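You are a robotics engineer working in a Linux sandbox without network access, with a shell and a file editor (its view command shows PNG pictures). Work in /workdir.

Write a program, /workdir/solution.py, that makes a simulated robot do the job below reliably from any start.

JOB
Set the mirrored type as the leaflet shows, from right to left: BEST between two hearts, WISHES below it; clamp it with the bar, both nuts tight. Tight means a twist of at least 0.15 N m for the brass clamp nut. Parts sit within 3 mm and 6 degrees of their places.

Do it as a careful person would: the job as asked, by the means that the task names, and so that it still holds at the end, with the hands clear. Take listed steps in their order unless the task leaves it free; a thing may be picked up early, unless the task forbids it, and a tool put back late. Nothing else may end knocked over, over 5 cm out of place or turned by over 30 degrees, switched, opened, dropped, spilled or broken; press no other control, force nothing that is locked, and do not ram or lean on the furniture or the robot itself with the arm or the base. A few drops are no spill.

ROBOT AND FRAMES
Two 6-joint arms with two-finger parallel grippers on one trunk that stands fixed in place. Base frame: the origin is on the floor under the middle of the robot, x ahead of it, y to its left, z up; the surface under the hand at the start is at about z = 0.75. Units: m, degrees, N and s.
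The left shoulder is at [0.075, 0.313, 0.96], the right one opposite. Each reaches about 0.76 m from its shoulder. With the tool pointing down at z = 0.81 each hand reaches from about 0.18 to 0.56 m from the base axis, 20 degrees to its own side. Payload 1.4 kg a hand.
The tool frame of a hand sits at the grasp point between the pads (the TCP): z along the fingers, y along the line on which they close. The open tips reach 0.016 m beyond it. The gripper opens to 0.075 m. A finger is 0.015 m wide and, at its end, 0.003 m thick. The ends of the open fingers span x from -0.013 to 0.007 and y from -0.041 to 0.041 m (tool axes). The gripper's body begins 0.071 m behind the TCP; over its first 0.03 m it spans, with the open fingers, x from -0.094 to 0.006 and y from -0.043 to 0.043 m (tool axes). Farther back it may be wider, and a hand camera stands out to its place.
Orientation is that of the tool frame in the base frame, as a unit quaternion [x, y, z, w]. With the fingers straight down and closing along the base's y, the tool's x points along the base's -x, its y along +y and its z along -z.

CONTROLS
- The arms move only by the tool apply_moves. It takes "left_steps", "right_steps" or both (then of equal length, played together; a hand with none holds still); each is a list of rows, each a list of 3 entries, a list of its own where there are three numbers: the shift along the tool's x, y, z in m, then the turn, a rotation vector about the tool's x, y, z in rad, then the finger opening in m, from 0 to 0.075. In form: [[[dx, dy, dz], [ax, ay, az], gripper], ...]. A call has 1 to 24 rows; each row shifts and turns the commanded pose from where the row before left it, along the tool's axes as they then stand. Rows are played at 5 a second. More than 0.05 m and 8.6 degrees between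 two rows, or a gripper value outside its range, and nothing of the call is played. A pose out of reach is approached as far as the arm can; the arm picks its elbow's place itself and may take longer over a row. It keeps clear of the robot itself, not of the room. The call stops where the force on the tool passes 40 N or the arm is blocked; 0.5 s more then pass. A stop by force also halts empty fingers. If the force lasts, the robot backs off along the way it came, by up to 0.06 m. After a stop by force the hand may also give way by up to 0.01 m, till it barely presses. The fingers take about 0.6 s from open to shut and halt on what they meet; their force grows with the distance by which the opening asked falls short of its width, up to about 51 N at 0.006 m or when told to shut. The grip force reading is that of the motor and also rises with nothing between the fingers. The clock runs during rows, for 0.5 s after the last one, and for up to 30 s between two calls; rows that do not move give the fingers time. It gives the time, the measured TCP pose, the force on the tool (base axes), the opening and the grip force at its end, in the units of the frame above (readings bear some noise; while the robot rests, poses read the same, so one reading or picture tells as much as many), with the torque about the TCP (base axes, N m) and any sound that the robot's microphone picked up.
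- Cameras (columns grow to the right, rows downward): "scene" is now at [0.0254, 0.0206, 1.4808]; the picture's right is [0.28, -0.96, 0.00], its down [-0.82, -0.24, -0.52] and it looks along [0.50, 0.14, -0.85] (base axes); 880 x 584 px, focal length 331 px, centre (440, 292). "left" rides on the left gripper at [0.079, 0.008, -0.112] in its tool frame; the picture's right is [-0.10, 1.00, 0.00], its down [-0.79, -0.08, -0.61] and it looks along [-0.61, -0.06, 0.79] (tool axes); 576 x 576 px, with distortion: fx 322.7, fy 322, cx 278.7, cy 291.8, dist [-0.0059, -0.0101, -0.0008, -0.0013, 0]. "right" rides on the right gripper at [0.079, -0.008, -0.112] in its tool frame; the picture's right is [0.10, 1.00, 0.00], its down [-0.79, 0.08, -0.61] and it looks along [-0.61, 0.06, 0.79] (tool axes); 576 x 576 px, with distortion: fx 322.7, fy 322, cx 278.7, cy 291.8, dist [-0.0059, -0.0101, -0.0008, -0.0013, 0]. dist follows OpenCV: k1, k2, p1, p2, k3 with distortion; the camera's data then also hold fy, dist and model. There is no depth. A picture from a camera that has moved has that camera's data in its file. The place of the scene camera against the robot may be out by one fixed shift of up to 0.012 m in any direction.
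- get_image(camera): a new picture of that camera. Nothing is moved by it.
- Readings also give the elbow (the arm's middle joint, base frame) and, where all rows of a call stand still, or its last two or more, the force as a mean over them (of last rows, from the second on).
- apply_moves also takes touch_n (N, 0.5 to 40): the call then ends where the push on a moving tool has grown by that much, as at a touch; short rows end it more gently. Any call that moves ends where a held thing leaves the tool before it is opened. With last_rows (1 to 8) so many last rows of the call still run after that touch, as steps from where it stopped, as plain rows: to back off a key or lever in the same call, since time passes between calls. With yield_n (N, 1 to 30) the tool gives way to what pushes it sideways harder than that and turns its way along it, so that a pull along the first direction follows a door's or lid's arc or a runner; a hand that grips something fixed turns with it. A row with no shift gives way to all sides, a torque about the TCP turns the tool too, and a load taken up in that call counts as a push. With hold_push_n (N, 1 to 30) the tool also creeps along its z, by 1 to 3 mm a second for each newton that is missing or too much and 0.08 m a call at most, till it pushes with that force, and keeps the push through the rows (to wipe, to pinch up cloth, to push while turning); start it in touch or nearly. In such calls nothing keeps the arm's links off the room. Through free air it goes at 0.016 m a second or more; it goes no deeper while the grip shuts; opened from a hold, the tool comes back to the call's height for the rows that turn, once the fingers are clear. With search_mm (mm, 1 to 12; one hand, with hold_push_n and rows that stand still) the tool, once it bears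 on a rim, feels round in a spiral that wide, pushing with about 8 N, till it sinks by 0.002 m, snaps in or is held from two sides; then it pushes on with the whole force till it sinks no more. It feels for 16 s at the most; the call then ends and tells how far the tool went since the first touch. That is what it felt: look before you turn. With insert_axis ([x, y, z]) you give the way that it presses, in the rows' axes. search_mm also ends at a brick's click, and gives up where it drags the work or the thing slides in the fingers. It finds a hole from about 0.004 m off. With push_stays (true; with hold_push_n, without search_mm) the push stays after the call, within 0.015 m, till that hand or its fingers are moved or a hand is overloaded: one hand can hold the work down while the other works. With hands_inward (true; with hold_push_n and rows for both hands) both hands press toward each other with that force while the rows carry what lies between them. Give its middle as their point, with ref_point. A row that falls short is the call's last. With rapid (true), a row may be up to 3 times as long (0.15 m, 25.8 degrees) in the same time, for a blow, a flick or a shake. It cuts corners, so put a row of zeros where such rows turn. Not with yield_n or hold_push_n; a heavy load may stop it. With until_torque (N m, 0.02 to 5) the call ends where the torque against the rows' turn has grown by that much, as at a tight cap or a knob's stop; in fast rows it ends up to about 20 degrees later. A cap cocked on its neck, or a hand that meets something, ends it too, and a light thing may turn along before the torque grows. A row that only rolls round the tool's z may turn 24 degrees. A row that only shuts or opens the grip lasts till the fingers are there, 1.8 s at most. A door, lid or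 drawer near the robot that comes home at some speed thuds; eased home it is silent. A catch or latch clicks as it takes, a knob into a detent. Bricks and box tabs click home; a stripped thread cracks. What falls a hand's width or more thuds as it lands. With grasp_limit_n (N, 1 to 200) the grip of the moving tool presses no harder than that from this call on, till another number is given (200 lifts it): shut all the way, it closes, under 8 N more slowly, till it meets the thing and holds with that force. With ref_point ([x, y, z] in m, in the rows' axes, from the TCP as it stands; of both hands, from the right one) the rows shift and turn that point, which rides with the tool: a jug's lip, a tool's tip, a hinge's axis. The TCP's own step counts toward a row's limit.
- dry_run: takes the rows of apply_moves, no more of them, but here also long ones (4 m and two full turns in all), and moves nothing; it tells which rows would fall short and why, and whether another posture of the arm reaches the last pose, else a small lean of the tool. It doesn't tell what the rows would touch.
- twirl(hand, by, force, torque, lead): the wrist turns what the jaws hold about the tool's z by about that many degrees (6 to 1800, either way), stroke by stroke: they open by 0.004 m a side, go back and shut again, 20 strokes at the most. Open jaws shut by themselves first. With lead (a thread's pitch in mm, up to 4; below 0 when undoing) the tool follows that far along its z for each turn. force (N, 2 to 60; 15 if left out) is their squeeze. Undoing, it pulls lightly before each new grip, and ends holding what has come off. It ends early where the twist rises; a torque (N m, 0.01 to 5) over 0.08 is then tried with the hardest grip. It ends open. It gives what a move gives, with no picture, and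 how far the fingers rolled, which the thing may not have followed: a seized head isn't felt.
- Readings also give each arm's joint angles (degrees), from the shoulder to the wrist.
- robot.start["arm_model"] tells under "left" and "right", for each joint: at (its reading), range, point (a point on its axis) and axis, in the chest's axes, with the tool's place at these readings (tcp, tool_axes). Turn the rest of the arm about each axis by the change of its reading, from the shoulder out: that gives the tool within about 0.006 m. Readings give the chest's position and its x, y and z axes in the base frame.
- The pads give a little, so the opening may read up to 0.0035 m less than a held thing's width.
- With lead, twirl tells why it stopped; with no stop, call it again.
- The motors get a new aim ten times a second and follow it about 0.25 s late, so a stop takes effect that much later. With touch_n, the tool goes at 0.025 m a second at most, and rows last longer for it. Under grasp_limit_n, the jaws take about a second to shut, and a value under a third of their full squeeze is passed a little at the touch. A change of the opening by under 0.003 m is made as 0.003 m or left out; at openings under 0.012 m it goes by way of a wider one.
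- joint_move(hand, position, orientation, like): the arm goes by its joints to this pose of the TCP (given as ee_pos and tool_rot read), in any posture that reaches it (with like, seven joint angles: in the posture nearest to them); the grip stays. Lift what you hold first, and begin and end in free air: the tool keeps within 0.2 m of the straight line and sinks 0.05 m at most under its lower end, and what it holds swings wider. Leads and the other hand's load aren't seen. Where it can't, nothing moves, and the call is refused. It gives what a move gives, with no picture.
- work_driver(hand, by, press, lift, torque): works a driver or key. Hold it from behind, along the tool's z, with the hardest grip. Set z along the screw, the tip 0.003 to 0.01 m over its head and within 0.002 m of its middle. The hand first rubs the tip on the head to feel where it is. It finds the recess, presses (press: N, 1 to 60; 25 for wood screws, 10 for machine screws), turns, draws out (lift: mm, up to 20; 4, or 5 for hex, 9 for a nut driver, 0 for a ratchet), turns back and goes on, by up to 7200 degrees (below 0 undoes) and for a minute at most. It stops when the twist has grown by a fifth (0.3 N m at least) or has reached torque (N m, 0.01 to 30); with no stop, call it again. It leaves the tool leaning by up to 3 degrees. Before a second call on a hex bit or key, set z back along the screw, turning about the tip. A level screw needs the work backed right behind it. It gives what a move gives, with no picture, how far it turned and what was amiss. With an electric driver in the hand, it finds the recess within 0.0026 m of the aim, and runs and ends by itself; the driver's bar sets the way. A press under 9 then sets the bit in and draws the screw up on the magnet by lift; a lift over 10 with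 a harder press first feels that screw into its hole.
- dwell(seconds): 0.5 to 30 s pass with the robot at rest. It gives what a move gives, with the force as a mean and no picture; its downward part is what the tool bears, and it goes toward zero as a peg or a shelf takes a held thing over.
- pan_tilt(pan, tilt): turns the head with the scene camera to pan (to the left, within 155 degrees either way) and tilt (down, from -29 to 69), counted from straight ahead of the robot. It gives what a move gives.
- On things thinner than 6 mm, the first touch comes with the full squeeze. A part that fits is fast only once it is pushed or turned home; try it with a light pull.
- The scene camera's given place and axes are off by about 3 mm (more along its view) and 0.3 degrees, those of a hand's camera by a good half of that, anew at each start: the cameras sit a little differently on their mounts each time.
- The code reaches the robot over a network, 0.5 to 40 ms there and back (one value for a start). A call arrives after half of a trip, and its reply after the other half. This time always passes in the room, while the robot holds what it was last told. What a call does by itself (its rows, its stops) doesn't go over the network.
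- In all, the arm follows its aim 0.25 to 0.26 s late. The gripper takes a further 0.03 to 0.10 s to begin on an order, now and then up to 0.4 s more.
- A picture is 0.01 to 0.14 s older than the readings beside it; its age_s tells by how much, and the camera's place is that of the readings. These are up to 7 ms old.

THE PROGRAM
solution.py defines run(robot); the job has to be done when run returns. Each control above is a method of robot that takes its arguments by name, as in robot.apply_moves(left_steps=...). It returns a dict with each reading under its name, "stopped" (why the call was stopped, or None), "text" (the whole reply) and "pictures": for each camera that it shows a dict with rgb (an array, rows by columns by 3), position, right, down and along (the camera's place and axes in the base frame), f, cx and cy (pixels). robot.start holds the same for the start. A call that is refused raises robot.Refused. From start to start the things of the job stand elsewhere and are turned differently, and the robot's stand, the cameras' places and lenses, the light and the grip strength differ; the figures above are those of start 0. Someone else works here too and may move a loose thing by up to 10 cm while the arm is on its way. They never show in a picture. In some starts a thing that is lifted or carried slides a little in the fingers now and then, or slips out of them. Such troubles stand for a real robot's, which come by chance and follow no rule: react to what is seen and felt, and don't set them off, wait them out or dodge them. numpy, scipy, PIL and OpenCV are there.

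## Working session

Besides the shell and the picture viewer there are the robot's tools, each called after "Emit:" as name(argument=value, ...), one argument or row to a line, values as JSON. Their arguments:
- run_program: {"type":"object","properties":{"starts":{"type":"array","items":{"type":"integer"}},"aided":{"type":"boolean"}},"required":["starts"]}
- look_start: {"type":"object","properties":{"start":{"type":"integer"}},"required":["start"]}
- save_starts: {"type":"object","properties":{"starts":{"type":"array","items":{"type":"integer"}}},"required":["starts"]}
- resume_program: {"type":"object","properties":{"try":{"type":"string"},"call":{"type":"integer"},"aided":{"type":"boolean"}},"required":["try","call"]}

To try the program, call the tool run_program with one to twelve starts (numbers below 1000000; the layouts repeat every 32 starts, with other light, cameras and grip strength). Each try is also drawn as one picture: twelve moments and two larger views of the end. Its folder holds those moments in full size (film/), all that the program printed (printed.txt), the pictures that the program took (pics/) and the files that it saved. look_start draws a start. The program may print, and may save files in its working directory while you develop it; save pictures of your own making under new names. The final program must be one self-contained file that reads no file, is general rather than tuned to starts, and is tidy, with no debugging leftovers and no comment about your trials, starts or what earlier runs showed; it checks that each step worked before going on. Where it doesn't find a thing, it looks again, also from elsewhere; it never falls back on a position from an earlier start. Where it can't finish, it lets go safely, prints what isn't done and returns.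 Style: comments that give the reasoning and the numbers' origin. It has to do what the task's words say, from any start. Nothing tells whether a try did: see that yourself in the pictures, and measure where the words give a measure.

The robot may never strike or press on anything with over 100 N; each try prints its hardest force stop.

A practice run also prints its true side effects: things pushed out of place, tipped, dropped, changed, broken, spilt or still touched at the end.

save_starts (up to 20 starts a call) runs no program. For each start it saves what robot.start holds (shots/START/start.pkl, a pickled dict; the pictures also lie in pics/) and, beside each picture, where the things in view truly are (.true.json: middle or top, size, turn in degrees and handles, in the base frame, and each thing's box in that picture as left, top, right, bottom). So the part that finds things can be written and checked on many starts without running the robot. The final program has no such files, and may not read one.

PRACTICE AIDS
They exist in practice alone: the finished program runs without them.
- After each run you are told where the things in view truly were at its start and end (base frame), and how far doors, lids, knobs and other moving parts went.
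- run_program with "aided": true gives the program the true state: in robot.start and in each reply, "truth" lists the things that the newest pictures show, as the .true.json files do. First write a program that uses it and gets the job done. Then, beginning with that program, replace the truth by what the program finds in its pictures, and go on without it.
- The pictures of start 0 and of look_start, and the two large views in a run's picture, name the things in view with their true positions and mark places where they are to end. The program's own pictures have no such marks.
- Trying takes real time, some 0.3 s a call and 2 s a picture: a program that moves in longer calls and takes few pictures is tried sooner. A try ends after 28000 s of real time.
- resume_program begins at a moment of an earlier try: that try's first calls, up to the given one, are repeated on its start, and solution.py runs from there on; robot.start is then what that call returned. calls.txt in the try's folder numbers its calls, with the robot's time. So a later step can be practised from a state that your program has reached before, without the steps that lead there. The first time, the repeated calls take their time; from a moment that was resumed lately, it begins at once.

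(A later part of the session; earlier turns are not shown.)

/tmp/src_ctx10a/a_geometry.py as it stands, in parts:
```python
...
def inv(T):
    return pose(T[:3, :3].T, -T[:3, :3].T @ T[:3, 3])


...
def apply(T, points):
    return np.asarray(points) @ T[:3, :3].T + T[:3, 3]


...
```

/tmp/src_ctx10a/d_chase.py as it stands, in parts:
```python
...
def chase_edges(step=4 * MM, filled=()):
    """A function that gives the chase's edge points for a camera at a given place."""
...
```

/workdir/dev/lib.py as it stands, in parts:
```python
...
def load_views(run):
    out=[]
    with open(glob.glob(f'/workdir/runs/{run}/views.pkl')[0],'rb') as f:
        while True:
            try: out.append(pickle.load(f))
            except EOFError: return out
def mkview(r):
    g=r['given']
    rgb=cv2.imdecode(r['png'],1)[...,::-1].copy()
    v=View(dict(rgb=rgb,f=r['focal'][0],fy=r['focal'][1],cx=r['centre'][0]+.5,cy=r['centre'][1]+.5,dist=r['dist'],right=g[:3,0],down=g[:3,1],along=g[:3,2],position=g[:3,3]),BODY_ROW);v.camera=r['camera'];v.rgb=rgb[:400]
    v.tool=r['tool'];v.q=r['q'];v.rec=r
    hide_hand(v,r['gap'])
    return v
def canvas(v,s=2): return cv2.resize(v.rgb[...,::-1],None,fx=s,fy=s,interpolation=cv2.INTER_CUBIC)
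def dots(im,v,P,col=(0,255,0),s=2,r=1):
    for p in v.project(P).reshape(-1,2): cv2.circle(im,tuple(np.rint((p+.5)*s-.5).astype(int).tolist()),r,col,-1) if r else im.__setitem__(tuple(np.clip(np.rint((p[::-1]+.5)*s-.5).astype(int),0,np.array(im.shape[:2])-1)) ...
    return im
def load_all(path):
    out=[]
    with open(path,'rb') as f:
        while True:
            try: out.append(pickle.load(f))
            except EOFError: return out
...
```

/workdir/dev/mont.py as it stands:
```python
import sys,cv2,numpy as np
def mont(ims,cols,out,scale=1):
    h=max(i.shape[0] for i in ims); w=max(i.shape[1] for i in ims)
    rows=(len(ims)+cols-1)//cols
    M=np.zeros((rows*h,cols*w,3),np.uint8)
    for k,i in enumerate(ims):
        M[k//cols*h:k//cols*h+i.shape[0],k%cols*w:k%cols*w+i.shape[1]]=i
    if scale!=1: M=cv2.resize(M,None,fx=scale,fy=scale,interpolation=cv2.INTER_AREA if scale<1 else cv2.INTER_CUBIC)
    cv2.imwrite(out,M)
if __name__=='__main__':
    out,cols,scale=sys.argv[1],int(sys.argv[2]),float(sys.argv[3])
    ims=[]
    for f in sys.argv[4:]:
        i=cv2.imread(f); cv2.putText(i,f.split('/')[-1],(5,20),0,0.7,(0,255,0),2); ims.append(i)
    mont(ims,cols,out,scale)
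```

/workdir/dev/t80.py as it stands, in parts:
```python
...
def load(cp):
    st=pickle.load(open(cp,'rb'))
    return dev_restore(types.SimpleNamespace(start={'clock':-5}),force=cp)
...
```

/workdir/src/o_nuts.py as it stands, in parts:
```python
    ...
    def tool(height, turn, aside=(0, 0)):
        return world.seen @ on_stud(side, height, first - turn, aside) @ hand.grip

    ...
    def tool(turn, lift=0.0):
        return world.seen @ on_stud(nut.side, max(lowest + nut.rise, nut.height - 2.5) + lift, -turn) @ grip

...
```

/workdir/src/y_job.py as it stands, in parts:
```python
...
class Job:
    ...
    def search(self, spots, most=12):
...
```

```bash
cd /workdir && cat src/m_type.py; cat dev/lib.py dev/show.py dev/ed.py dev/t80.py
```

```text
# ---------------------------------------------------------------- setting the type
# A pocket is only 0.35 mm a side larger than a block's foot, less than the arm can be steered to. So
# the block comes down tilted, with one corner first and some millimetres inside the pocket. It is
# pushed into the pocket's corner, set upright and pressed home. That corner is the near left one:
# the block then leans away from those already set.

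SEAT = 9.5 * MM                                        # a set block's middle over the chase's top
CORNER = np.array([-FOOT_HALF, WIDTH_HALF, -15]) * MM
LETTER_PLAY = 1.6                                      # mm; a set letter shows no farther from its place
INSIDE = np.array([4.5, 4.5])                          # mm; along y it may just brush the next block


def seat(k):
    return pose(pos=POCKETS[k] + SEAT * EZ)


def full_tilt(world, k):
    """Degrees about x and y. With these the corner sinks 3.5 mm before the foot meets the far rims.
    The 4 mm to a block on the left leave room for less."""
    return np.array([7 if k % 6 < 5 and k + 1 in world.type else 12, 9])


def cornered(k, inside, height, tilt, twist=0.0):
    """A block's pose in the chase's frame: its leading corner so many mm inside of its place and over
    the chase's top."""
    R = about(EZ, twist) @ about(EX, -tilt[0]) @ about(EY, -tilt[1])
    corner = POCKETS[k] + CORNER * [1, 1, 0] + np.array([inside[0], -inside[1], height]) * MM
    return pose(R, corner - R @ CORNER)


def setting_costs(hands, world, part, k):
    """Of each grip for setting the block in pocket k; an I may go in either way round."""
    grips, options = GRIPS[Block], []
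    across = grips.widths == Block.jaws[0].width * MM      # only across the body is there room for the fingers
    for turn in (np.eye(4), HALF_TURN)[:1 + (part.glyph in ("I", None))]:
        T, besides = world.chase @ seat(k) @ turn, np.full(grips.costs.shape, np.inf)
        # The fingers widen toward the hand, and 3 mm off they would come down on the next block.
        spare = finger_room(T @ grips.tools[across], (2 * BODY_HALF - 6) * MM, world.type_boxes) / MM
        besides[across] = np.where(spare > 1.5, np.clip((4 - spare) / 3, 0, 1), np.inf)
        # Tilted and sunk into the pocket, a hand that leans may come down on the chase.
        tilted, open_to = world.chase @ cornered(k, INSIDE, -5, full_tilt(world, k)) @ turn @ grips.tools, np.isfinite(besides)
        besides[open_to] += 0.3 * np.maximum(0, -world.clearance(tilted[open_to], 2 * BODY_HALF * MM, [part], limit=0.007) / MM)
        options.append(grip_costs(hands, world, part, T, 6 * MM, besides)
                       + 0.5 * np.array([strain(hand, tilted, 64) for hand in hands]) + 1.2 * obliqueness(hands[0], tilted) ** 6)
    return np.min(options, 0)


def see_chase(view, world, hand):
    """Updates world.seen to what this view shows, and tells whether it showed the chase."""
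    filled = list(world.type)
    bodies = [one for k in filled for one in placed(seat(k), Block.shape)]
    bare = chase_edges(2.5 * MM, filled)

    def edges(eye):
        found = [bare(eye)]
        for k in filled:
            block = Block(None)
            block.glyph = TEXT[k]
            own = block.edges(eye - seat(k)[:3, 3])
            found.append(own[own[:, 2] > 0] + np.append(seat(k)[:3, 3], np.zeros(4)))
        found = np.concatenate(found)
        return found[in_sight(found[:, :3], eye, bodies)] if bodies else found

    hidden = world.studs + [one for part in world.parts if not (part.home and isinstance(part, Block)) for one in part.boxes]
    if hand.part is not None:
        hidden += placed(view.tool @ inv(hand.grip), hand.part.shape)
    view, fits = view.without(hidden), []
    # From close by, the fit's radius of 6 pixels is only 2 mm.
    for shift in sorted(square(4 * MM, 4 * MM) @ [EX, EY], key=np.linalg.norm):
        fits.append(fit_pose([view], edges, shifted(world.seen, shift), loose((3, 3, 1.5), 0.4), (6, 4, 3, 2, 2), world.seen))
        if fits[-1][1] > 0.75:
            break
    T, share, count = max(fits, key=lambda f: f[1])
    dbg('   chase', (T - world.chase)[:3, 3] * 1000, '%.2f' % share, count, len(fits))
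    if share > 0.5 and count > 40:
        world.seen = T
    return world.seen is T


def letter_miss(view, T, glyph):
    """How far, in mm, the letter shows from where the pose T puts it; nan where it is hidden."""
    px = view.project(apply(T, FACE))
    if not view.sees(px[LETTER], 1).all():
        return np.nan
    match = letter_match(view.sample(view.smooth[..., 1], px), glyph)
    peak = np.unravel_index(match.argmax(), match.shape) - (np.array(match.shape) - 1) / 2
    return np.hypot(*peak) * FACE_STEP / 4 / MM if match.max() > 0.65 else 9.0


def aligned(views, world, hand):
    """The views that show the chase, with their cameras put so that all show it at one place."""
    kept = [(view, inv(world.seen) @ view.camera) for view in views if see_chase(view, world, hand)]
    for view, camera in kept:
        view.camera = world.seen @ camera
    return [view for view, _ in kept]


def type_misses(views, world):
    """By pocket. Seen from 30 degrees aside, a block that stands on the rim shows 3.5 mm off."""
    misses = {k: [letter_miss(view, world.seen @ seat(k), TEXT[k]) for view in views] for k in world.type}
    misses = {k: np.nanmedian(seen) for k, seen in misses.items() if np.isfinite(seen).any()}
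    dbg('   misses', ' '.join('%d:%.1f' % m for m in misses.items()))
    return misses


def find_displaced(views, world, block):
    """Looks near its pocket for a block that may stand on the rim, lean in it or sit in the next one.
    Between its neighbours only its upper half shows. Returns the support; the block is home if no
    other pose fits clearly better than its seat."""
    home = world.seen @ seat(block.pocket)
    views = showing(views, home[:3, 3], 6)
    if not views:
        return 0.0
    for view in views:
        trace(view)
    upper = copy.copy(block)
    upper.coarse = np.concatenate([Block.coarse[Block.coarse[:, 2] > 0], LETTER_EDGES[block.glyph][::2]])
    poses = np.array([resting(Block, home[:3, :3] @ about(EZ, turn) @ about(EX, roll) @ about(EY, pitch), home[:3, 3], home[2, 3] - 15 * MM)
                      for turn in (-20, -10, 0, 10, 20) for roll in range(-36, 37, 9) for pitch in range(-20, 21, 10)])
    moves = np.array([(x, y, z) for x, y in square(27, 1.5) if abs(x) < 13 for z in (0, 3, 6)]) * MM
    scores = sweep(views, upper, poses, moves)
    trials = []
    for start, sigma in [(home, loose(0.7, 1))] + [(shifted(poses[k], moves[scores[k].argmax()]), loose(2, 6))
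                                                   for k in np.argsort(-scores.max(1))[:8]]:
        trial = copy.copy(block)
        trial.pose, trial.screens = start, world.type_boxes
        trial.pose = fit_pose(views, trial.edges, start, sigma, (4, 3, 2))[0]
        glyph, _, _, weight = read_letter(trial.pose, views)
        same = glyph == block.glyph or weight < 0.2
        trials.append((same * (support(trial, views) + (0 if trials else 0.06)), trial.pose))
    merit, T = max(trials, key=lambda trial: trial[0])
    block.home = merit > 0.5 and T is trials[0][1]
    block.pose = block.pose if block.home else T
    return merit


# Rows of the push into the corner: force in N, and the corner's aim. Wood on steel has a friction of
# about 1, so a slanting push would stick at the first wall: it goes left first, then toward the robot.
CORNER_PUSH = [((0, 1.5, -3), (4.5, 3)), ((0, 3, -3), (4.5, 0.5)), ((0, 4.5, -3), (4.5, -2)), ((-1, 6, -3), (3.5, -3)),
               ((-2.5, 4.5, -3), (2, -2)), ((-4, 3, -3), (0, -1)), ((-5.5, 2, -3), (-2, 0)), ((-6, 2, -3), (-3, 0)),
               ((-4.5, 4.5, -3), (-1, -1)), ((-4, 4, -3), (0, 0))]
# Rows that set it upright and press it home: force, the corner's height, share of the tilt, twist.
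RIGHTING = [((-3, 3, -3), -4, 0.8, 0), ((-3, 3, -3), -4, 0.6, 0), ((-3, 3, -3), -4, 0.4, 0), ((-3, 3, -3), -5, 0.25, 0),
            ((-2, 2, -4), -5, 0.1, 0), ((-1, 1, -6), -6, 0, 0), ((0, 0, -8), -6, 0, 2), ((0, 0, -8), -6, 0, -2),
            ((0, 0, -10), -6, 0, 0), ((0, 0, -10), -6, 0, 0)] + [((0, 0, -3), -6, 0, 0)] * 3


def set_block(hand, world, k):
    part, tilt = hand.part, full_tilt(world, k)
    if part.glyph == "I":
        tools = np.array([world.chase @ cornered(k, INSIDE, 0, tilt) @ turn @ hand.grip for turn in (np.eye(4), HALF_TURN)])
        costs = strain(hand, tools, 64) + crowding(world, lifted(tools, 4 * MM), hand.width, part)
        hand.grip = HALF_TURN @ hand.grip if costs[1] < costs[0] else hand.grip

    def tool(inside, height):
        return world.seen @ cornered(k, inside, height, tilt) @ hand.grip

    def pressing(force, inside, height, share=1.0, twist=0.0):
        block = world.seen @ cornered(k, inside, height, share * tilt, twist)
        point = apply(block, CORNER * ([1, 1, 1] if share else [0, 0, 1]))
        return hand.bearing(block @ hand.grip, point, world.seen[:3, :3] @ force)

    def corner():
        return (apply(inv(world.seen) @ hand.pose @ inv(hand.grip), CORNER) - POCKETS[k] - CORNER * [1, 1, 0]) / MM

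    hand.travel(tool((2, 0), 32), world)
    for aside in ((0, 0), (0, 2), (2, 0), (0, -2), (-1.5, 0)):
        view = hand.look()
        merit = check_held(hand, view, world)
        see_chase(view, world, hand)
        inside = INSIDE + aside
        # It passes the top of its neighbour, 24 mm high, without coming closer to it.
        hand.steer(tool(inside * [1, 0], 24))
        for where, height in ((inside * [1, 0.2], 13), (inside, 4)):
            if hand.steer(tool(where, height)) > 6 * MM:
                raise Failure(f"something was in the way of the {part.name}")
        dbg('   hover', '%.2f' % merit, (inv(tool(inside, 4)) @ hand.pose)[:3, 3] * 1000)
        note(hand, 'above', world.seen, k)
        hand.play([pressing((0, 0, 0), inside, height) for height in (1, -2, -4, -6, -6.5)])
        note(hand, 'land', world.seen, k)
        if corner()[2] < 0:
            hand.play([pressing(force, where, -3.5) for force, where in CORNER_PUSH])
            note(hand, 'corner', world.seen, k)
            hand.play([pressing(force, (0, 0), *rest) for force, *rest in RIGHTING])
            note(hand, 'press', world.seen, k)
            view = hand.look()
            see_chase(view, world, hand)
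            merit = check_held(hand, view, world)
            off = (inv(world.seen @ seat(k)) @ view.tool @ inv(hand.grip))[:3, 3] / MM
            dbg('   verdict', '%.1f' % corner()[2], off, '%.1f %.2f' % (np.hypot(*off[:2]), merit))
            # On the rim it would stand 6 mm higher, and the next pocket is 24 mm away.
            if off[2] < 2.8 and np.hypot(*off[:2]) < 6:
                break
        # Straight up, and clear of the next block, which friction would lift out.
        here = hand.biased(hand.pose)
        clear = shifted(here, np.clip(-corner()[1] - 1, 0, 4) * MM * EY + 3 * MM * EZ)
        hand.play(hand.line(hand.aim, here) + hand.line(here, clear, 0.003) + hand.line(clear, shifted(clear, 0.03 * EZ), 0.008))
        hand.go(hand.biased(tool((2, 0), 32)))
    else:
        raise Failure(f"the {part.name} didn't go into its pocket")
    part.pose, part.pocket, part.home = world.chase @ seat(k), k, True
    world.parts.append(part)
    let_go(hand, hand.width, 6 * MM)
import glob as _g
for _f in sorted(_g.glob('/workdir/src/*.py')): exec(compile(open(_f).read(),_f,'exec'))
import pickle,json,sys,time,glob,os
from mont import mont
np.set_printoptions(precision=2,suppress=True,linewidth=170)
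def load_views(run):
    out=[]
    with open(glob.glob(f'/workdir/runs/{run}/views.pkl')[0],'rb') as f:
        while True:
            try: out.append(pickle.load(f))
            except EOFError: return out
def mkview(r):
    g=r['given']
    rgb=cv2.imdecode(r['png'],1)[...,::-1].copy()
    v=View(dict(rgb=rgb,f=r['focal'][0],fy=r['focal'][1],cx=r['centre'][0]+.5,cy=r['centre'][1]+.5,dist=r['dist'],right=g[:3,0],down=g[:3,1],along=g[:3,2],position=g[:3,3]),BODY_ROW);v.camera=r['camera'];v.rgb=rgb[:400]
    v.tool=r['tool'];v.q=r['q'];v.rec=r
    hide_hand(v,r['gap'])
    return v
def canvas(v,s=2): return cv2.resize(v.rgb[...,::-1],None,fx=s,fy=s,interpolation=cv2.INTER_CUBIC)
def dots(im,v,P,col=(0,255,0),s=2,r=1):
    for p in v.project(P).reshape(-1,2): cv2.circle(im,tuple(np.rint((p+.5)*s-.5).astype(int).tolist()),r,col,-1) if r else im.__setitem__(tuple(np.clip(np.rint((p[::-1]+.5)*s-.5).astype(int),0,np.array(im.shape[:2])-1)),col)
    return im
def load_all(path):
    out=[]
    with open(path,'rb') as f:
        while True:
            try: out.append(pickle.load(f))
            except EOFError: return out
CH=np.array([(.455,.04),(.505,.04),(.505,-.01),(.505,-.11),(.505,.09),(.455,.09),(.555,-.06)])
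def dataset(run):
    R=load_views(run);C=pickle.load(open(f'/workdir/runs/{run}/C.pkl','rb'))['C']
    off=np.append(C[:2,3]-CH[np.argmin(np.linalg.norm(CH-C[:2,3],axis=1))],0)
    T={}
    s=int(run.split('start')[1])%32
    ts=[t for c in ('scene','left','right') for t in json.load(open(f'/workdir/shots/{s}/pics/000_{c}.true.json'))['things']]+[t for r in R for t in r['truth'] or []]
    for t in ts:
        if 'size' in t and ('block' in t['name'] or 'nut' in t['name']):
            t=dict(t);t['p']=np.array(t['centre'])+off;t['short']=t['name'].replace(' type block','').replace('letter ','').replace('brass clamp ','')
            if not any(u['name']==t['name'] and np.linalg.norm(u['p']-t['p'])<.004 for u in T.values()): T[len(T)]=t
    return [r for r in R if r['tag']=='survey'],C,list(T.values())
SURVEYS=['014_start%d'%s for s in (0,1,2,3,4,5,6,7,8,10,13,14)]
def dbg(*a): pass
from lib import *
# show.py run i,j,k [crop]  -> /tmp/a.png ; without indices lists tags
R=load_views(sys.argv[1])
if len(sys.argv)<3:
    last=None
    for i,r in enumerate(R):
        if (r['tag'],r['hand'])!=last: print(i,r['tag'],r['hand'][0],end=' | ');last=(r['tag'],r['hand'])
    print(len(R));sys.exit()
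idx=[]
for a in sys.argv[2].split(','):
    idx+=list(range(int(a.split(':')[0]),int(a.split(':')[1]))) if ':' in a else [int(a)]
mode=sys.argv[3] if len(sys.argv)>3 else 'top'
ims=[]
for i in idx:
    r=R[i];v=mkview(r);s=2 if mode=='zoom' else 1;im=canvas(v,s)
    for kind,T,glyph in r.get('parts',[]) if mode!='raw' else []:
        p=globals()[kind](T);p.glyph=glyph;E=p.edges(apply(inv(T),v.camera[:3,3]));P=apply(T,E[:,:3])
        if (apply(inv(v.camera),P)[:,2]>.03).all(): dots(im,v,P[v.sees(v.project(P),1)|(s==2)],(0,255,0),s,0)
    im=im[130*2:330*2,180*2:380*2] if mode=='zoom' else cv2.resize(im[:390],None,fx=.7,fy=.7,interpolation=cv2.INTER_AREA)
    cv2.putText(im,'%d %s'%(i,r['tag']),(3,14),0,.5,(0,255,255),1);ims.append(im)
while len(ims)%4 and len(ims)>4: ims.append(0*ims[0])
cv2.imwrite('/tmp/a.png',np.vstack([np.hstack(ims[k:k+4]) for k in range(0,len(ims),4)]))
def sub(path, old, new):
    path='/workdir/src/'+path+('' if path.endswith('.py') else '.py')
    s=open(path).read()
    assert s.count(old)==1, (path, s.count(old), old)
    open(path,'w').write(s.replace(old,new))
def between(path, start, end, new):
    path='/workdir/src/'+path+('' if path.endswith('.py') else '.py')
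    s=open(path).read();a=s.index(start);b=len(s) if end is None else s.index(end,a)
    open(path,'w').write(s[:a]+new+s[b:])
from lib import *
import lib,types
lib.dbg=print
exec(open('devlog.py').read().split('def dev_restore')[1].join(['def dev_restore','']).replace("pickle.dump(dict(C=st['C']),open('C.pkl','wb'))","pass"))
_JOB=[]
def load(cp):
    st=pickle.load(open(cp,'rb'))
    return dev_restore(types.SimpleNamespace(start={'clock':-5}),force=cp)
if __name__=='__main__':
    job=load('/workdir/runs/029_start18/cp_fill1.pkl');W=job.world;H=job.hands
    print(W.chase[:3,3],[np.degrees(h.errors[:6]).round(1) for h in H])
    for k in range(2,12):
        p=Block(np.eye(4));p.glyph=TEXT[k]
        c=setting_costs(H,W,p,k)
        print(k,TEXT[k],[ (np.isfinite(c[h]).sum(), round(c[h].min(),2)) for h in range(2)])
        p.pose=W.chase@seat(k);p.home=True;p.pocket=k;W.parts.append(p)
```

```bash
cd /workdir && sed -n 265,345p runs/033_start36/dev.txt | cut -c1-260
```

```text
   press [ 0.28 -0.35  0.94] [ 0.8  -0.35  1.66] [-0.19  0.3   0.14] 0.0187 [([-1, 1, 6], 1, -90.0)]
   bar check 0.72 [  -1.57  110.23    1.85   -2.42 -105.77    3.08] [([-1, 1, 6], 0, -90.0)]
CHECKPOINT bar t=804.5
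   chase [ 1.11 -1.13  0.33] 0.90 488 1
   chase [-1.62  0.73  0.01] 0.82 690 1
   chase [-0.61  2.67 -1.13] 0.90 748 1
   see nut ['0.00', '0.00', '0.00', '0.00'] 14.3 [-0.01 -0.01  1.  ] True
## nut right cost 3.21 at [-194. -241.  -16.] up [ 0. -0.  1.] z [-0.34 -0.   -0.94] w 24.0 home t=813
   reached [ 0.18  0.48 -0.94]
   took 0.76 [-2.63  1.71  1.45] 0.1 0.0223
   first stroke 270 120 0.4194453543237042
   held 0.6622913165266107
   chase [-1.37  2.91 -0.6 ] 0.78 197 1
   hover [ 0.23  2.07 29.2 ] [0. 0. 1.] -90.2 0.0223 [-0.02, 0.0, 0.04] [([-36, -314, -7], 0, -178.0), ([1, -105, 27], 2, -48.0)] None
   land [ 0.36  1.75 27.66] [-0.  0.  1.] -89.9 0.0223 [-0.03, 0.02, 0.02] [([-36, -314, -7], 0, -178.0), ([1, -104, 26], 2, -48.0)] None
   felt 1.6586040452018125
   aim [-2.35  0.  ] [-1.47  0.24]
   forth [ 3.82 -4.88 25.74] [-0.    0.01  1.  ] 150.2 0.0223 [0.03, -0.05, 0.05] [([-36, -314, -7], 0, -178.0), ([-1, -110, 26], 1, -168.0)] None
   pull [ 1.12 -5.67 29.67] [0.02 0.01 1.  ] 150.1 0.0223 [-0.03, -0.04, 0.03] [([-36, -313, -7], 0, -178.0), ([-5, -109, 29], 1, -168.0)] None
   held 0.6499103641456582
   chase [-0.53  2.7  -0.01] 0.83 204 1
   hover [ 0.15  2.05 29.1 ] [ 0. -0.  1.] -89.8 0.0223 [-0.03, 0.01, -0.01] [([-36, -313, -7], 0, -178.0), ([0, -105, 29], 2, -48.0)] None
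   land [-0.52  2.2  25.3 ] [-0. -0.  1.] -89.9 0.0223 [0.02, -0.05, 0.06] [([-36, -313, -7], 0, -178.0), ([0, -104, 26], 2, -48.0)] None
   aim [-1.35  0.  ] [ 0.15 -0.52]
   forth [ 3.35 -6.31 25.58] [-0.    0.01  1.  ] 149.8 0.0223 [0.04, -0.01, 0.04] [([-36, -313, -7], 0, -178.0), ([-1, -111, 26], 1, -168.0)] None
   pull [ 2.04 -9.46 28.34] [0.01 0.02 1.  ] 149.7 0.0223 [0.03, -0.02, -0.01] [([-36, -313, -7], 0, -178.0), ([-4, -113, 28], 1, -168.0)] None
## turn -1 right 120 [ 0.    0.34 -0.94] [ 0.   -4.79 13.16] t=855
   chase [0.54 0.47 0.13] 0.87 411 1
   shut 0 1.1 0.0 [-0.37 -1.3  15.49] dq6 0.04 M -0.01 53.1 0.005  None
   FAIL: the nut isn't where it should be
   chase [-2.2   0.88  0.2 ] 0.80 759 1
   chase [0.47 0.39 0.91] 0.90 560 1
   chase [0.06 1.32 0.44] 0.88 541 1
   chase [-0.08  0.41 -0.41] 0.89 698 1
   chase [-0.37  2.82  0.47] 0.87 806 1
   chase [-0.71  1.43  0.22] 0.92 545 1
   misses 0:0.7 1:0.4 2:0.4 3:0.4 4:0.2 5:0.7 6:0.4 7:0.4 8:0.3 9:0.5 10:0.3 11:0.3
   found []
   found [('nut', '0.80', [-5, -142])]
   chase [-1.01 -0.01 -0.9 ] 0.85 614 1
   chase [-0.34  2.41 -1.12] 0.90 713 1
   chase [ 2.02 -0.46 -1.01] 0.89 504 1
   see nut ['0.00', '0.00', '0.00', '0.00'] 12.8 [-0.01 -0.03  1.  ] True
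## nut right cost 3.21 at [ -35. -316.   -7.] up [0. 0. 1.] z [-0.34  0.   -0.94] w 24.0 home t=951
   reached [ 0.36  0.6  -0.49]
   took 0.75 [-1.03  1.68 -0.07] 0.0 0.0221
   first stroke 270 120 0.4174845892680148
   held 0.6941736694677869
   chase [0.7  0.52 0.52] 0.92 157 1
   hover [ 0.12  2.65 29.2 ] [0. 0. 1.] -89.9 0.0221 [0.0, -0.04, -0.04] [([2, -107, 29], 1, -15.0), ([-5, -141, -7], 180, 163.0)] None
   land [ 0.56  2.78 25.65] [-0.  0.  1.] -89.9 0.0221 [-0.05, -0.01, -0.02] [([3, -106, 26], 1, -15.0), ([-5, -141, -7], 180, 163.0)] None
   aim [-2.35  0.  ] [-0.43  0.56]
   forth [ 0.47 -7.7  25.72] [0.01 0.02 1.  ] 150.0 0.0221 [0.01, -0.08, 0.01] [([-1, -115, 26], 0, -135.0), ([-5, -141, -7], 180, 163.0)] None
   pull [-2.14 -9.78 30.56] [0.03 0.03 1.  ] 150.0 0.0221 [-0.03, -0.01, 0.0] [([-5, -117, 30], 1, -135.0), ([-5, -141, -7], 180, 163.0)] None
   held 0.6897366946778709
   chase [-0.37  1.27 -0.65] 0.85 177 1
   hover [-1.36  1.17 27.31] [ 0.01 -0.    1.  ] -89.8 0.0221 [-0.01, -0.01, 0.01] [([-1, -107, 25], 1, -15.0), ([-5, -141, -7], 180, 163.0)] None
   land [-2.21  1.04 22.86] [0.01 0.   1.  ] -89.9 0.0221 [-0.07, 0.25, 0.04] [([-1, -107, 21], 0, -15.0), ([-5, -141, -7], 180, 163.0)] None
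   aim [-0.85  0.  ] [ 1.31 -2.21]
   forth [ 1.57 -0.52 21.43] [-0.    0.01  1.  ] 150.3 0.0221 [-0.08, -0.11, 0.07] [([-1, -107, 20], 0, -135.0), ([-5, -141, -7], 180, 163.0)] None
   pull [ 2.07 -0.66 22.46] [0.   0.01 1.  ] 150.2 0.0221 [0.1, -0.12, 0.03] [([-1, -107, 20], 0, -135.0), ([-5, -141, -7], 180, 163.0)] None
## turn -1 right 120 [ 0.    0.34 -0.94] [ 0.   -4.79 13.16] t=990
   chase [ 0.49  1.05 -0.14] 0.87 475 1
   shut 0 0.0 -0.3 [-0.07  0.13 17.49] dq6 0.43 M 0.0 53.0 0.0223  None
   stroke 0 20.13 119.8 [ 0.89 -1.89 17.35] dq6 0.67 M 0.03 53.0 0.0223  None
   shut 0 -0.2 0.2 [ 0.15  0.86 16.25] dq6 -0.40 M 0.03 53.4 0.0221  None
   stroke 1 19.80 119.2 [ 1.99 -2.35 15.83] dq6 0.81 M 0.04 53.1 0.0221  None
   shut 0 -0.4 0.0 [ 0.26 -0.78 16.93] dq6 -0.22 M -0.09 53.3 0.0223  None
   stroke 2 19.47 119.2 [ 0.76 -1.95 16.9 ] dq6 0.92 M 0.08 52.7 0.0223  None
   shut 0 0.2 -0.2 [-0.07  0.86 17.33] dq6 -0.04 M 0.02 53.0 0.0221  None
   stroke 3 19.13 119.1 [ 1.88 -2.21 16.81] dq6 0.75 M 0.05 53.3 0.0221  None
   shut 0 -0.6 -0.2 [-0.27  0.29 16.76] dq6 -0.20 M -0.03 53.0 0.0223  None
   stroke 4 18.80 119.7 [ 1.07 -1.67 17.01] dq6 0.41 M 0.1 53.0 0.0223  None
   chase [ 0.    1.24 -0.31] 0.85 388 1
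   shut 1 0.4 -0.2 [-0.62  0.77 18.56] dq6 -0.12 M -0.03 52.7 0.0221  None
   stroke 5 18.47 119.6 [ 0.92 -1.89 17.51] dq6 0.41 M 0.05 52.9 0.0221  None
   shut 0 -1.2 0.0 [-0.13 -0.92 16.67] dq6 -0.11 M 0.02 52.8 0.0223  None
   stroke 6 18.13 119.6 [ 0.8  -1.69 16.17] dq6 0.58 M 0.05 52.7 0.0223  None
   shut 0 0.6 -0.0 [ 0.23  0.43 17.72] dq6 -0.01 M 0.02 52.8 0.0221  None
   stroke 7 17.80 119.6 [ 1.62 -2.61 17.18] dq6 0.73 M 0.08 53.1 0.0221  None
   shut 1 0.0 -0.2 [-0.02  0.12 18.02] dq6 0.24 M -0.02 52.7 0.0221  None
```

```bash
cd /workdir && cp -r src /tmp/src_ctx11a && cat > dev/t100.py <<'E'
import re,glob,sys,numpy as np
rows=[]
def vec(s): return [float(x) for x in s.replace(',',' ').split()]
for f in sorted(glob.glob('/workdir/runs/0[23]*_start*/dev.txt')):
    run=f.split('/')[-2]
    if int(run[:3])<int(sys.argv[1]): continue
    L=open(f).read().split('\n');cur=None;hd=''
    for l in L:
        if l.startswith('## nut'): hd=l;n=0
        m=re.match(r'\s+(hover|land|forth|pull) \[(.*?)\] \[(.*?)\] (\S+) (\S+) \[(.*?)\] (\[.*\]) ',l)
        if m and hd:
            tag=m[1];p=vec(m[2]);tr=[t for t in eval(m[7]) if abs(abs(t[0][1])-108)<14 and abs(t[0][0])<14 and t[0][2]>17]
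            if tag=='hover': cur=dict(run=run,hand=hd.split()[2],z=re.search(r' z \[(.*?)\]',hd)[1],n=n);n+=1;rows.append(cur)
            if cur is not None: cur[tag]=(p,tr[-1] if tr else None,float(m[4]))
for r in rows:
    if 'pull' not in r: print(r['run'],'incomplete');continue
    def t(k):
        x=r[k][1]
        return '   ?  ' if x is None else '%2d %2d %2d t%-3d'%(x[0][0],x[0][1]-108*np.sign(x[0][1]),x[0][2],x[1])
    print(r['run'][:3],r['run'][9:].ljust(2),r['hand'][0],r['n'],'hd%4d'%r['land'][2],'land %5.1f %5.1f %5.1f'%tuple(r['land'][0]),'|',t('land'),'| forth %5.1f %5.1f %5.1f'%tuple(r['forth'][0]),'|',t('forth'),'| rise %.1f'%(r['pull'][0][2]-r['forth'][0][2]),t('pull')[6:8])
E
python3 dev/t100.py 29
```

```text
029 15 r 0 hd -90 land  -0.3   2.9  25.8 |  2  2 26 t1   | forth  -0.1  -1.5  20.5 | -1  1 21 t0   | rise 1.5 21
029 15 l 0 hd-135 land   0.6   0.5  19.8 | -1  1 21 t0   | forth  -0.3  -3.1  19.9 | -1  1 20 t0   | rise 0.4 20
029 16 r 0 hd -89 land  -0.9   2.7  20.2 | -1  1 21 t0   | forth   2.4   0.7  20.4 | -1  1 20 t0   | rise 0.8 20
029 16 l 0 hd-149 land   0.6   0.8  19.4 | -1  1 21 t0   | forth  -0.5  -1.9  19.1 | -1  1 20 t0   | rise 0.8 20
029 17 r 0 hd -75 land  -1.8   3.0  25.4 | -5  3 26 t0   | forth   1.5  -2.7  25.9 |  0  0 26 t1   | rise 4.9 31
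029 17 r 1 hd -75 land  -0.3   0.1  25.8 | -4  2 26 t0   | forth  -0.0  -1.6  20.7 | -1  1 21 t0   | rise 1.1 21
029 17 l 0 hd-149 land   4.1   1.6  25.1 |  1  0 26 t1   | forth  -1.4   1.5  19.9 | -1  1 20 t0   | rise 1.1 20
029 19 r 0 hd -90 land  -1.7   2.0  20.0 | -1  1 21 t0   | forth  -1.9  -1.6  19.3 | -1  1 20 t0   | rise 1.0 20
029 19 l 0 hd-135 land   2.5   1.6  24.2 |  2  1 26 t0   | forth  -0.5  -2.5  19.4 |  0  1 20 t0   | rise 0.2 20
029 22 r 0 hd-120 land   1.0   2.1  18.8 | -1  1 21 t0   | forth  -2.9  -1.8  18.4 | -1  1 20 t0   | rise 1.6 20
029 22 r 0 hd -89 land  -0.8   3.0  23.2 | -1 -1 26 t1   | forth   0.2  -0.4  17.9 | -1  1 20 t0   | rise 1.6 20
029 4  r 0 hd-104 land   1.1   1.7  25.9 |  2  1 26 t1   | forth   1.1  -3.9  20.3 | -1  1 21 t0   | rise 1.6 21
029 4  l 0 hd-150 land   1.5   1.1  26.4 |  2  2 26 t1   | forth  -1.6  -3.6  20.8 | -1  1 20 t0   | rise 1.8 20
029 5  r 0 hd-104 land  -0.0   3.5  26.5 | -1  2 26 t0   | forth  -1.5  -2.6  20.6 | -1  0 20 t0   | rise 1.3 20
029 5  l 0 hd-150 land   2.1   0.3  24.9 |  2  0 26 t1   | forth  -0.7  -1.7  19.3 |  0  0 20 t0   | rise 1.1 20
029 6  r 0 hd -74 land  -2.0   2.4  21.1 | -1  1 21 t0   | forth  -0.5  -3.5  21.4 | -1  1 20 t0   | rise 0.6 20
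029 6  l 0 hd-149 land   1.3   1.8  20.4 | -1  1 21 t0   | forth  -0.4  -1.9  20.3 | -1  1 20 t0   | rise 1.5 20
029 8  r 0 hd -74 land  -1.8   2.4  23.9 | -2 -1 26 t1   | forth   0.7  -1.4  18.9 | -1  1 21 t0   | rise 1.0 21
029 8  l 0 hd-150 land   2.3   2.0  26.0 |  2  3 26 t1   | forth   0.3  -5.0  26.5 |  1  0 26 t1   | rise 9.4 35
029 8  l 1 hd-150 land   0.1   0.6  20.6 | -1  1 21 t0   | forth  -1.4  -3.8  20.5 | -1  1 20 t0   | rise 0.7 20
030 4  l 0 hd-135 land   1.1   1.3  20.0 |  0  0 21 t0   | forth   0.2  -5.3  19.5 |  0  0 20 t0   | rise 1.8 20
030 6  l 0 hd-149 land   0.2   0.6  21.4 |  0  0 21 t0   | forth  -0.5  -2.5  20.8 |  0  0 20 t0   | rise 1.3 20
031 16 l 0 hd-149 land   1.0   0.1  19.8 |  0  0 21 t0   | forth  -0.4  -1.1  18.8 |  0  0 20 t0   | rise 1.6 20
031 4  l 0 hd-134 land   1.2   1.2  19.4 |  0  0 21 t0   | forth  -1.2  -5.8  18.6 |  0  0 20 t0   | rise 2.1 20
032 20 r 0 hd-105 land   0.9   1.9  26.4 |  2  2 26 t0   | forth   0.4  -5.2  20.5 | -1  1 20 t0   | rise 1.1 20
032 20 l 0 hd-149 land   2.8   0.2  26.2 |  2  1 26 t1   | forth   1.6  -0.9  26.0 |  0  3 26 t1   | rise 6.0 31
032 20 l 1 hd-149 land  -0.6   1.5  26.4 | -2  2 26 t1   | forth   0.6  -3.2  20.9 | -1  1 20 t0   | rise 0.7 20
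032 21 r 0 hd -74 land   0.2   2.8  20.1 | -1  1 21 t0   | forth   0.8  -2.3  19.8 | -1  1 20 t0   | rise 1.6 20
032 21 l 0 hd-135 land   0.4   1.2  20.5 | -1  1 21 t0   | forth  -1.9  -2.1  19.6 | -1  1 20 t0   | rise 1.6 20
032 23 r 0 hd -90 land  -2.1   2.1  17.7 | -1  1 21 t0   | forth   1.2  -0.8  18.2 | -1  1 20 t0   | rise 1.4 20
032 23 l 0 hd-149 land   1.2   0.6  19.8 | -1  1 21 t0   | forth   0.7  -2.1  19.5 | -1  1 20 t0   | rise 1.1 20
032 25 r 0 hd-104 land  -0.0   1.9  25.2 | -3  2 26 t2   | forth   0.7  -0.4  19.5 | -1  1 20 t0   | rise 0.4 20
032 25 l 0 hd-135 land   2.6   0.1  24.9 |  0 -1 26 t1   | forth  -1.8  -0.7  19.4 | -1  1 20 t0   | rise 0.4 20
032 26 r 0 hd-104 land   0.4   1.7  20.3 | -1  1 21 t0   | forth  -2.7  -0.3  19.6 | -1  1 20 t0   | rise 1.1 20
032 26 l 0 hd-149 land   3.4   1.4  25.4 |  2  1 26 t1   | forth  -1.6  -2.0  20.2 | -1  1 20 t0   | rise 1.4 20
032 27 r 0 hd-105 land   1.1   0.7  27.1 |  1  2 26 t1   | forth  -2.2  -1.7  27.3 | -3  4 26 t0   | rise 4.0 29
032 27 r 1 hd-105 land  -0.1   4.0  23.9 | -1  4 26 t1   | forth   0.8  -3.8  19.3 | -1  1 20 t0   | rise 0.2 21
032 27 l 0 hd-150 land   2.9  -0.0  24.9 |  2  1 26 t1   | forth  -0.1  -3.1  19.4 | -1  1 20 t0   | rise 1.1 20
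032 28 r 0 hd -89 land  -0.8   2.9  26.5 | -2  3 26 t1   | forth  -0.6  -0.4  20.7 | -1  1 20 t0   | rise 1.3 20
032 28 l 0 hd-150 land   1.9   1.6  20.2 | -1  1 21 t0   | forth  -1.6   0.3  19.5 | -1  1 20 t0   | rise 0.6 20
032 29 r 0 hd -90 land  -0.6   2.0  24.3 | -3  0 26 t0   | forth   1.4   1.1  19.2 | -1  1 20 t0   | rise 0.1 21
032 29 l 0 hd-149 land   1.7  -0.6  25.4 | -1 -1 26 t1   | forth  -2.4  -2.0  20.1 | -1  1 20 t0   | rise 0.8 20
032 31 r 0 hd-105 land   1.7   1.9  27.5 |  3  4 26 t4   | forth  -3.3  -5.4  27.6 | -5 -2 26 t2   | rise 4.4 30
032 31 r 1 hd-105 land  -0.4   2.0  27.2 |  1  3 26 t3   | forth  -2.7  -1.9  27.4 | -4  0 26 t2   | rise 3.8 29
032 31 r 2 hd-104 land  -0.1   0.2  27.0 |  1  1 26 t3   | forth  -2.4  -3.7  26.9 | -5  1 26 t2   | rise 6.3 32
032 31 r 3 hd-105 land   1.2   4.8  27.1 |  3  6 26 t3   | forth  -0.8  -8.0  26.7 | -1 -6 26 t2   | rise 5.8 31
032 31 r 4 hd-105 land   1.5   3.6  27.5 |  3  5 26 t3   | forth  -1.2  -7.6  26.2 | -3 -2 26 t2   | rise 5.6 31
032 31 r 5 hd-104 land  -1.5   0.4  19.9 | -1  1 21 t0   | forth   0.7  -4.2  19.2 | -1  1 20 t0   | rise 0.3 20
032 31 l 0 hd-134 land   0.3   2.4  23.3 | -2  3 26 t1   | forth   4.8  -6.0  23.1 |  7  0 26 t1   | rise 5.6 31
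032 31 l 1 hd-134 land   1.8   1.4  18.2 | -1  1 21 t0   | forth  -1.4  -3.3  18.0 | -1  1 20 t0   | rise 0.6 20
033 18 r 0 hd -89 land  -0.4   2.7  23.6 |  1 -4 26 t1   | forth  -1.9   2.2  23.8 | -6  2 26 t0   | rise 11.3 36
033 18 r 1 hd -90 land   2.2   0.6  23.9 |  3 -4 26 t1   | forth  -2.6  -0.8  23.1 | -6 -1 26 t1   | rise 11.0 36
033 18 r 2 hd -90 land   0.7   0.4  23.4 |  2 -6 26 t1   | forth  -5.0   0.0  23.3 | -8  0 26 t0   | rise 3.8  2
033 18 r 3 hd -89 land  -0.3   4.3  23.7 |  1 -1 26 t2   | forth  -2.7  -2.5  23.1 | -6 -1 26 t1   | rise 7.6 32
033 18 r 4 hd -90 land   0.9   0.0  24.1 |  1 -4 26 t2   | forth  -4.4   0.1  23.8 | -7  0 26 t1   | rise 5.4 30
033 18 r 5 hd -90 land   0.4   4.3  23.4 |  1 -1 26 t1   | forth  -2.8  -4.4  23.3 | -6 -2 26 t1   | rise 10.0 35
033 18 r 6 hd -90 land  -1.1   1.4  24.1 |  0 -3 26 t2   | forth  -2.5   0.6  23.8 | -5  0 26 t0   | rise 12.9 38
033 18 r 7 hd -90 land  -2.1   6.4  18.4 | -1  1 21 t0   | forth   2.7  -1.7  18.3 | -1  1 20 t0   | rise 0.5 20
033 18 r 0 hd-105 land   2.2   2.6  25.1 |  1 -4 26 t3   | forth   1.8  -1.3  23.7 | -6 -3 26 t2   | rise 6.4 30
033 18 r 1 hd-104 land  -1.5   4.8  24.4 | -2 -3 26 t2   | forth   2.3   0.8  23.5 | -6 -1 26 t1   | rise 1.8 26
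033 18 l 0 hd-164 land   2.5   1.0  24.8 |  1  1 26 t178 | forth   0.3  -3.3  24.3 | -2 -3 26 t177 | rise 5.2 29
033 18 l 1 hd-165 land   4.2   0.8  24.0 |  2  2 26 t178 | forth   0.4  -7.1  23.9 | -1 -4 26 t177 | rise 5.5 30
033 18 l 2 hd-164 land   1.1   1.2  24.0 | -3 -1 26 t178 | forth   2.9   0.4  23.5 |  0  2 26 t176 | rise 5.5 29
033 18 l 3 hd-165 land   0.2  -0.5  23.7 | -4  0 26 t178 | forth   2.7  -1.0  17.0 | -1  1 20 t177 | rise 6.9 25
033 18 l 4 hd-165 land   5.2   1.0  23.4 |  1  1 26 t178 | forth   1.2  -8.1  23.3 | -1 -4 26 t177 | rise 4.2 28
033 18 l 5 hd-164 land   2.5  -0.4  14.2 |    ?   | forth   2.6  -2.3  14.4 |    ?   | rise 7.0 23
033 18 l 6 hd-164 land  -0.8   1.8  22.9 | -6  1 26 t179 | forth   2.6  -0.6  23.3 | -1  3 26 t177 | rise 6.3 31
033 18 l 7 hd-165 land   6.1   3.0  23.0 |  2  3 26 t179 | forth   2.0  -7.0  22.3 |  0 -2 26 t177 | rise 4.5 29
033 18 l 8 hd-164 land  -2.0  -0.7  22.8 | -8 -2 26 t178 | forth  -0.5   1.6  22.7 | -5  4 26 t177 | rise 4.2 29
033 18 l 9 hd-165 land   1.8   1.6  23.2 | -3  2 26 t179 | forth   1.8  -3.0  14.0 |    ?   | rise 5.5 21
033 30 r 0 hd-104 land   1.0   1.7  24.7 |  1  2 26 t1   | forth   2.1  -3.0  18.9 | -1  1 20 t0   | rise 0.5 20
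033 30 l 0 hd-150 land   2.6   0.1  25.0 |  1  1 26 t1   | forth  -0.9   0.6  19.3 | -1  1 20 t0   | rise 0.4 20
033 35 r 0 hd -90 land  -1.2   2.1  24.9 |  0 -1 26 t1   | forth   1.6  -2.2  19.4 | -1  1 20 t0   | rise 0.8 20
033 35 l 0 hd-119 land   1.6   2.4  24.4 |  1  2 26 t0   | forth  -0.1  -5.8  25.3 |  0 -3 26 t0   | rise 6.0 31
033 35 l 1 hd-120 land   1.1  -0.1  24.5 |  1 -1 26 t0   | forth  -1.7  -2.8  18.9 |  0  1 20 t0   | rise 0.8 20
033 36 r 0 hd -89 land   0.4   1.8  27.7 |  1  4 26 t2   | forth   3.8  -4.9  25.7 | -1 -2 26 t1   | rise 3.9 29
033 36 r 1 hd -89 land  -0.5   2.2  25.3 |  0  4 26 t2   | forth   3.4  -6.3  25.6 | -1 -3 26 t1   | rise 2.8 28
033 36 r 0 hd -89 land   0.6   2.8  25.6 |  3  2 26 t1   | forth   0.5  -7.7  25.7 | -1 -7 26 t0   | rise 4.8 30
033 36 r 1 hd -89 land  -2.2   1.0  22.9 | -1  1 21 t0   | forth   1.6  -0.5  21.4 | -1  1 20 t0   | rise 1.0 20
033 36 l 0 hd-149 land   2.9   0.7  24.8 |  2  3 26 t180 | forth  -0.9  -0.5  14.2 |    ?   | rise 6.7 21
033 36 l 1 hd-149 land   2.5  -0.1  25.8 |  2  1 26 t180 | forth  -0.5   0.0  15.7 |    ?   | rise 9.6 24
033 36 l 2 hd-149 land   0.5   1.7  24.0 |  0  2 26 t180 | forth  -0.8   0.3  14.0 |    ?   | rise 8.8 24
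033 36 l 3 hd-149 land  -1.3  -0.3  17.2 | -1  1 19 t180 | forth  -1.5   0.3  13.0 |    ?   | rise 7.6 22
033 36 l 4 hd-149 land  -0.2   0.6  19.7 | -1  1 21 t180 | forth  -1.6  -0.0  12.9 |    ?   | rise 6.5 20
033 36 l 5 hd-149 land   3.5   3.4  23.5 |  2  4 26 t180 | forth  -0.1   0.6  13.8 |    ?   | rise 5.1 20
033 36 l 6 hd-150 land  -0.9   0.4  14.5 |    ?   | forth  -1.1   0.3  13.4 |    ?   | rise 5.2 20
033 36 l 7 hd-149 land   2.0   3.0  23.6 |  2  4 26 t180 | forth  -1.4   0.9  12.9 |    ?   | rise 6.0 20
033 36 l 8 hd-149 land   0.1  -0.7  23.8 | -1 -1 26 t180 | forth  -1.3   1.9  13.0 |    ?   | rise 7.0 21
033 36 l 9 hd-150 land   4.8   2.2  23.9 |  4  2 26 t180 | forth  -1.1  -0.0  13.8 |    ?   | rise 7.8 22
033 41 r 0 hd-120 land  -1.1   2.2  19.9 | -1  1 21 t0   | forth  -1.0  -2.7  19.4 | -1  1 20 t0   | rise 1.1 20
033 41 r 0 hd-104 land   0.2   2.0  20.1 | -1  1 21 t0   | forth   3.1   0.2  20.0 | -1  1 20 t0   | rise 0.2 20
033 42 r 0 hd-105 land   1.9   1.9  26.8 |  3  0 26 t1   | forth   2.8  -6.0  27.4 | -1 -4 26 t1   | rise 7.4 33
033 42 r 1 hd-104 land  -1.6   4.1  25.8 |  0  3 26 t0   | forth   5.6  -3.6  26.1 |  4 -2 26 t0   | rise 6.2 31
033 42 r 2 hd-105 land  -1.3   1.3  21.5 | -1  1 21 t0   | forth   2.9  -2.6  20.7 | -1  1 20 t0   | rise 1.3 20
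033 42 l 0 hd-150 land   0.8   0.9  19.8 | -1  1 21 t0   | forth  -1.6  -0.8  18.6 | -1  1 20 t0   | rise 0.7 20
033 48 r 0 hd -90 land   0.5   2.0  23.4 | -2  0 26 t1   | forth   1.3   0.2  18.2 | -1  1 20 t0   | rise 1.5 20
033 48 l 0 hd-150 land   2.6   0.2  25.4 |  0 -1 26 t1   | forth  -3.0  -1.2  19.6 | -1  1 20 t0   | rise 0.6 20
033 50 r 0 hd -90 land   0.1   2.1  19.9 | -1  1 21 t0   | forth   0.9   0.4  19.1 | -1  1 20 t0   | rise 1.4 20
033 50 r 0 hd-104 land   1.4   3.0  25.1 |  0 -4 26 t1   | forth   1.4   0.1  24.9 | -3 -4 26 t0   | rise 5.3 29
033 50 r 1 hd-105 land  -0.7   1.4  23.7 |  0 -4 26 t1   | forth   2.7  -3.2  23.8 | -1 -4 26 t0   | rise 6.6 31
033 50 r 2 hd-104 land   1.3   5.3  23.4 |  1  0 26 t1   | forth   6.5  -2.0  24.2 |  1 -3 26 t1   | rise 3.2 28
```

```bash
cd /workdir/dev && cat > t101.py <<'E'
from lib import *
R=load_views('033_start54');C=pickle.load(open('/workdir/runs/033_start54/C.pkl','rb'))['C']
ims=[]
for i in (163,164,165,177):
    r=R[i];v=mkview(r);im=canvas(v,1)
    print(i,r['tag'],r['hand'],np.degrees(r['q']),r['clock'],v.tool[:3,3],v.tool[:3,2])
    dots(im,v,apply(C,chase_edges()(apply(inv(C),v.camera[:3,3]))[:,:3]),(0,255,0),1,1)
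    ims.append(im)
cv2.imwrite('/tmp/a.png',np.vstack([np.hstack(ims[:2]),np.hstack(ims[2:])]))
M=load_all('/workdir/runs/033_start54/moves.pkl')
for m in M:
    if R[163]['clock']-1<m['clock']<R[165]['clock']+1: print(m['hand'],m['tag'],'%.1f'%m['clock'],np.degrees(m['q']),np.degrees(m['cmd']),m['F'],m['stopped'])
E
python3 t101.py; cd ..; python3 - <<'E'
import json,glob
for s in range(32):
    T={}
    for c in ('scene','left','right'):
        for t in json.load(open(f'/workdir/shots/{s}/pics/000_{c}.true.json'))['things']:
            if 'nut' in t['name'] and 'centre' in t: T[tuple(t['centre'])]=t['tilt']
    print(s,list(T.values()),end='; ')
E
echo; grep -l "slipped\|left the tool" runs/0[23]*/dev.txt | while read f; do echo $f $(grep -h "FAIL.*slipped\|FAIL.*left the tool" $f | wc -l); done
```

```text
163 survey right [ 25.19  32.59  89.87  35.5  -24.22 -51.41] 810.5 [ 0.49 -0.15  0.86] [ 0.43 -0.25 -0.87]
164 take right [ -2.93  75.28  26.63  73.86  29.79 -86.4 ] 813.7 [ 0.6  -0.21  0.83] [ 0.02  0.5  -0.87]
165 survey left [-28.95  53.8   53.45  41.55  -2.23  -2.  ] 823.8 [0.56 0.02 0.87] [ 0.43 -0.25 -0.86]
177 take right [  0.36  71.21  29.7   72.82  19.45 -90.48] 877.8 [ 0.6  -0.21  0.84] [ 0.03  0.33 -0.94]
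right survey 810.5 [ 25.06  32.5   89.83  35.54 -24.06 -51.19] [ 25.13  32.14  89.89  35.4  -24.3  -51.34] [3.2, 1.2, 0.1] None
right take 813.7 [ -3.1   75.72  25.8   74.35  29.73 -86.15] [ -3.07  76.5   25.54  75.37  29.88 -86.69] [-6.5, 0.5, 0.0] None
right take 817.5 [-26.75   0.04 114.35  61.07   0.24  46.57] [-26.59  -0.52 115.29  60.9   -0.13  46.42] [2.3, -0.4, 1.2] None
left survey 823.8 [-28.9   54.09  53.06  41.57  -2.17  -2.2 ] [-29.03  54.02  54.14  40.8   -2.2   -1.92] [4.2, -3.6, 0.1] None
0 [0, 0]; 1 [0, 0]; 2 [0, 90]; 3 [0, 0]; 4 [0, 0]; 5 [0, 0]; 6 [0, 0]; 7 [0, 0]; 8 [0, 0]; 9 [0]; 10 [0, 0]; 11 [0, 0]; 12 [0, 0]; 13 [47, 0]; 14 [0, 0]; 15 [0, 0]; 16 [0, 0]; 17 [0, 26]; 18 [0, 0]; 19 [90, 0]; 20 [0, 0]; 21 [0, 0]; 22 [0, 0]; 23 [0, 0]; 24 [0, 0]; 25 [0, 0]; 26 [0, 0]; 27 [0, 0]; 28 [0, 0]; 29 [0, 0]; 30 [0, 0]; 31 [25, 0]; 
runs/025_start0/dev.txt 0
runs/027_start10/dev.txt 0
runs/027_start7/dev.txt 1
runs/028_start14/dev.txt 1
runs/028_start2/dev.txt 2
runs/028_start5/dev.txt 2
runs/029_start16/dev.txt 3
runs/029_start4/dev.txt 4
runs/029_start5/dev.txt 1
runs/031_start16/dev.txt 0
runs/031_start4/dev.txt 0
runs/032_start20/dev.txt 1
runs/032_start29/dev.txt 4
runs/032_start31/dev.txt 0
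runs/033_start56/dev.txt 2
```

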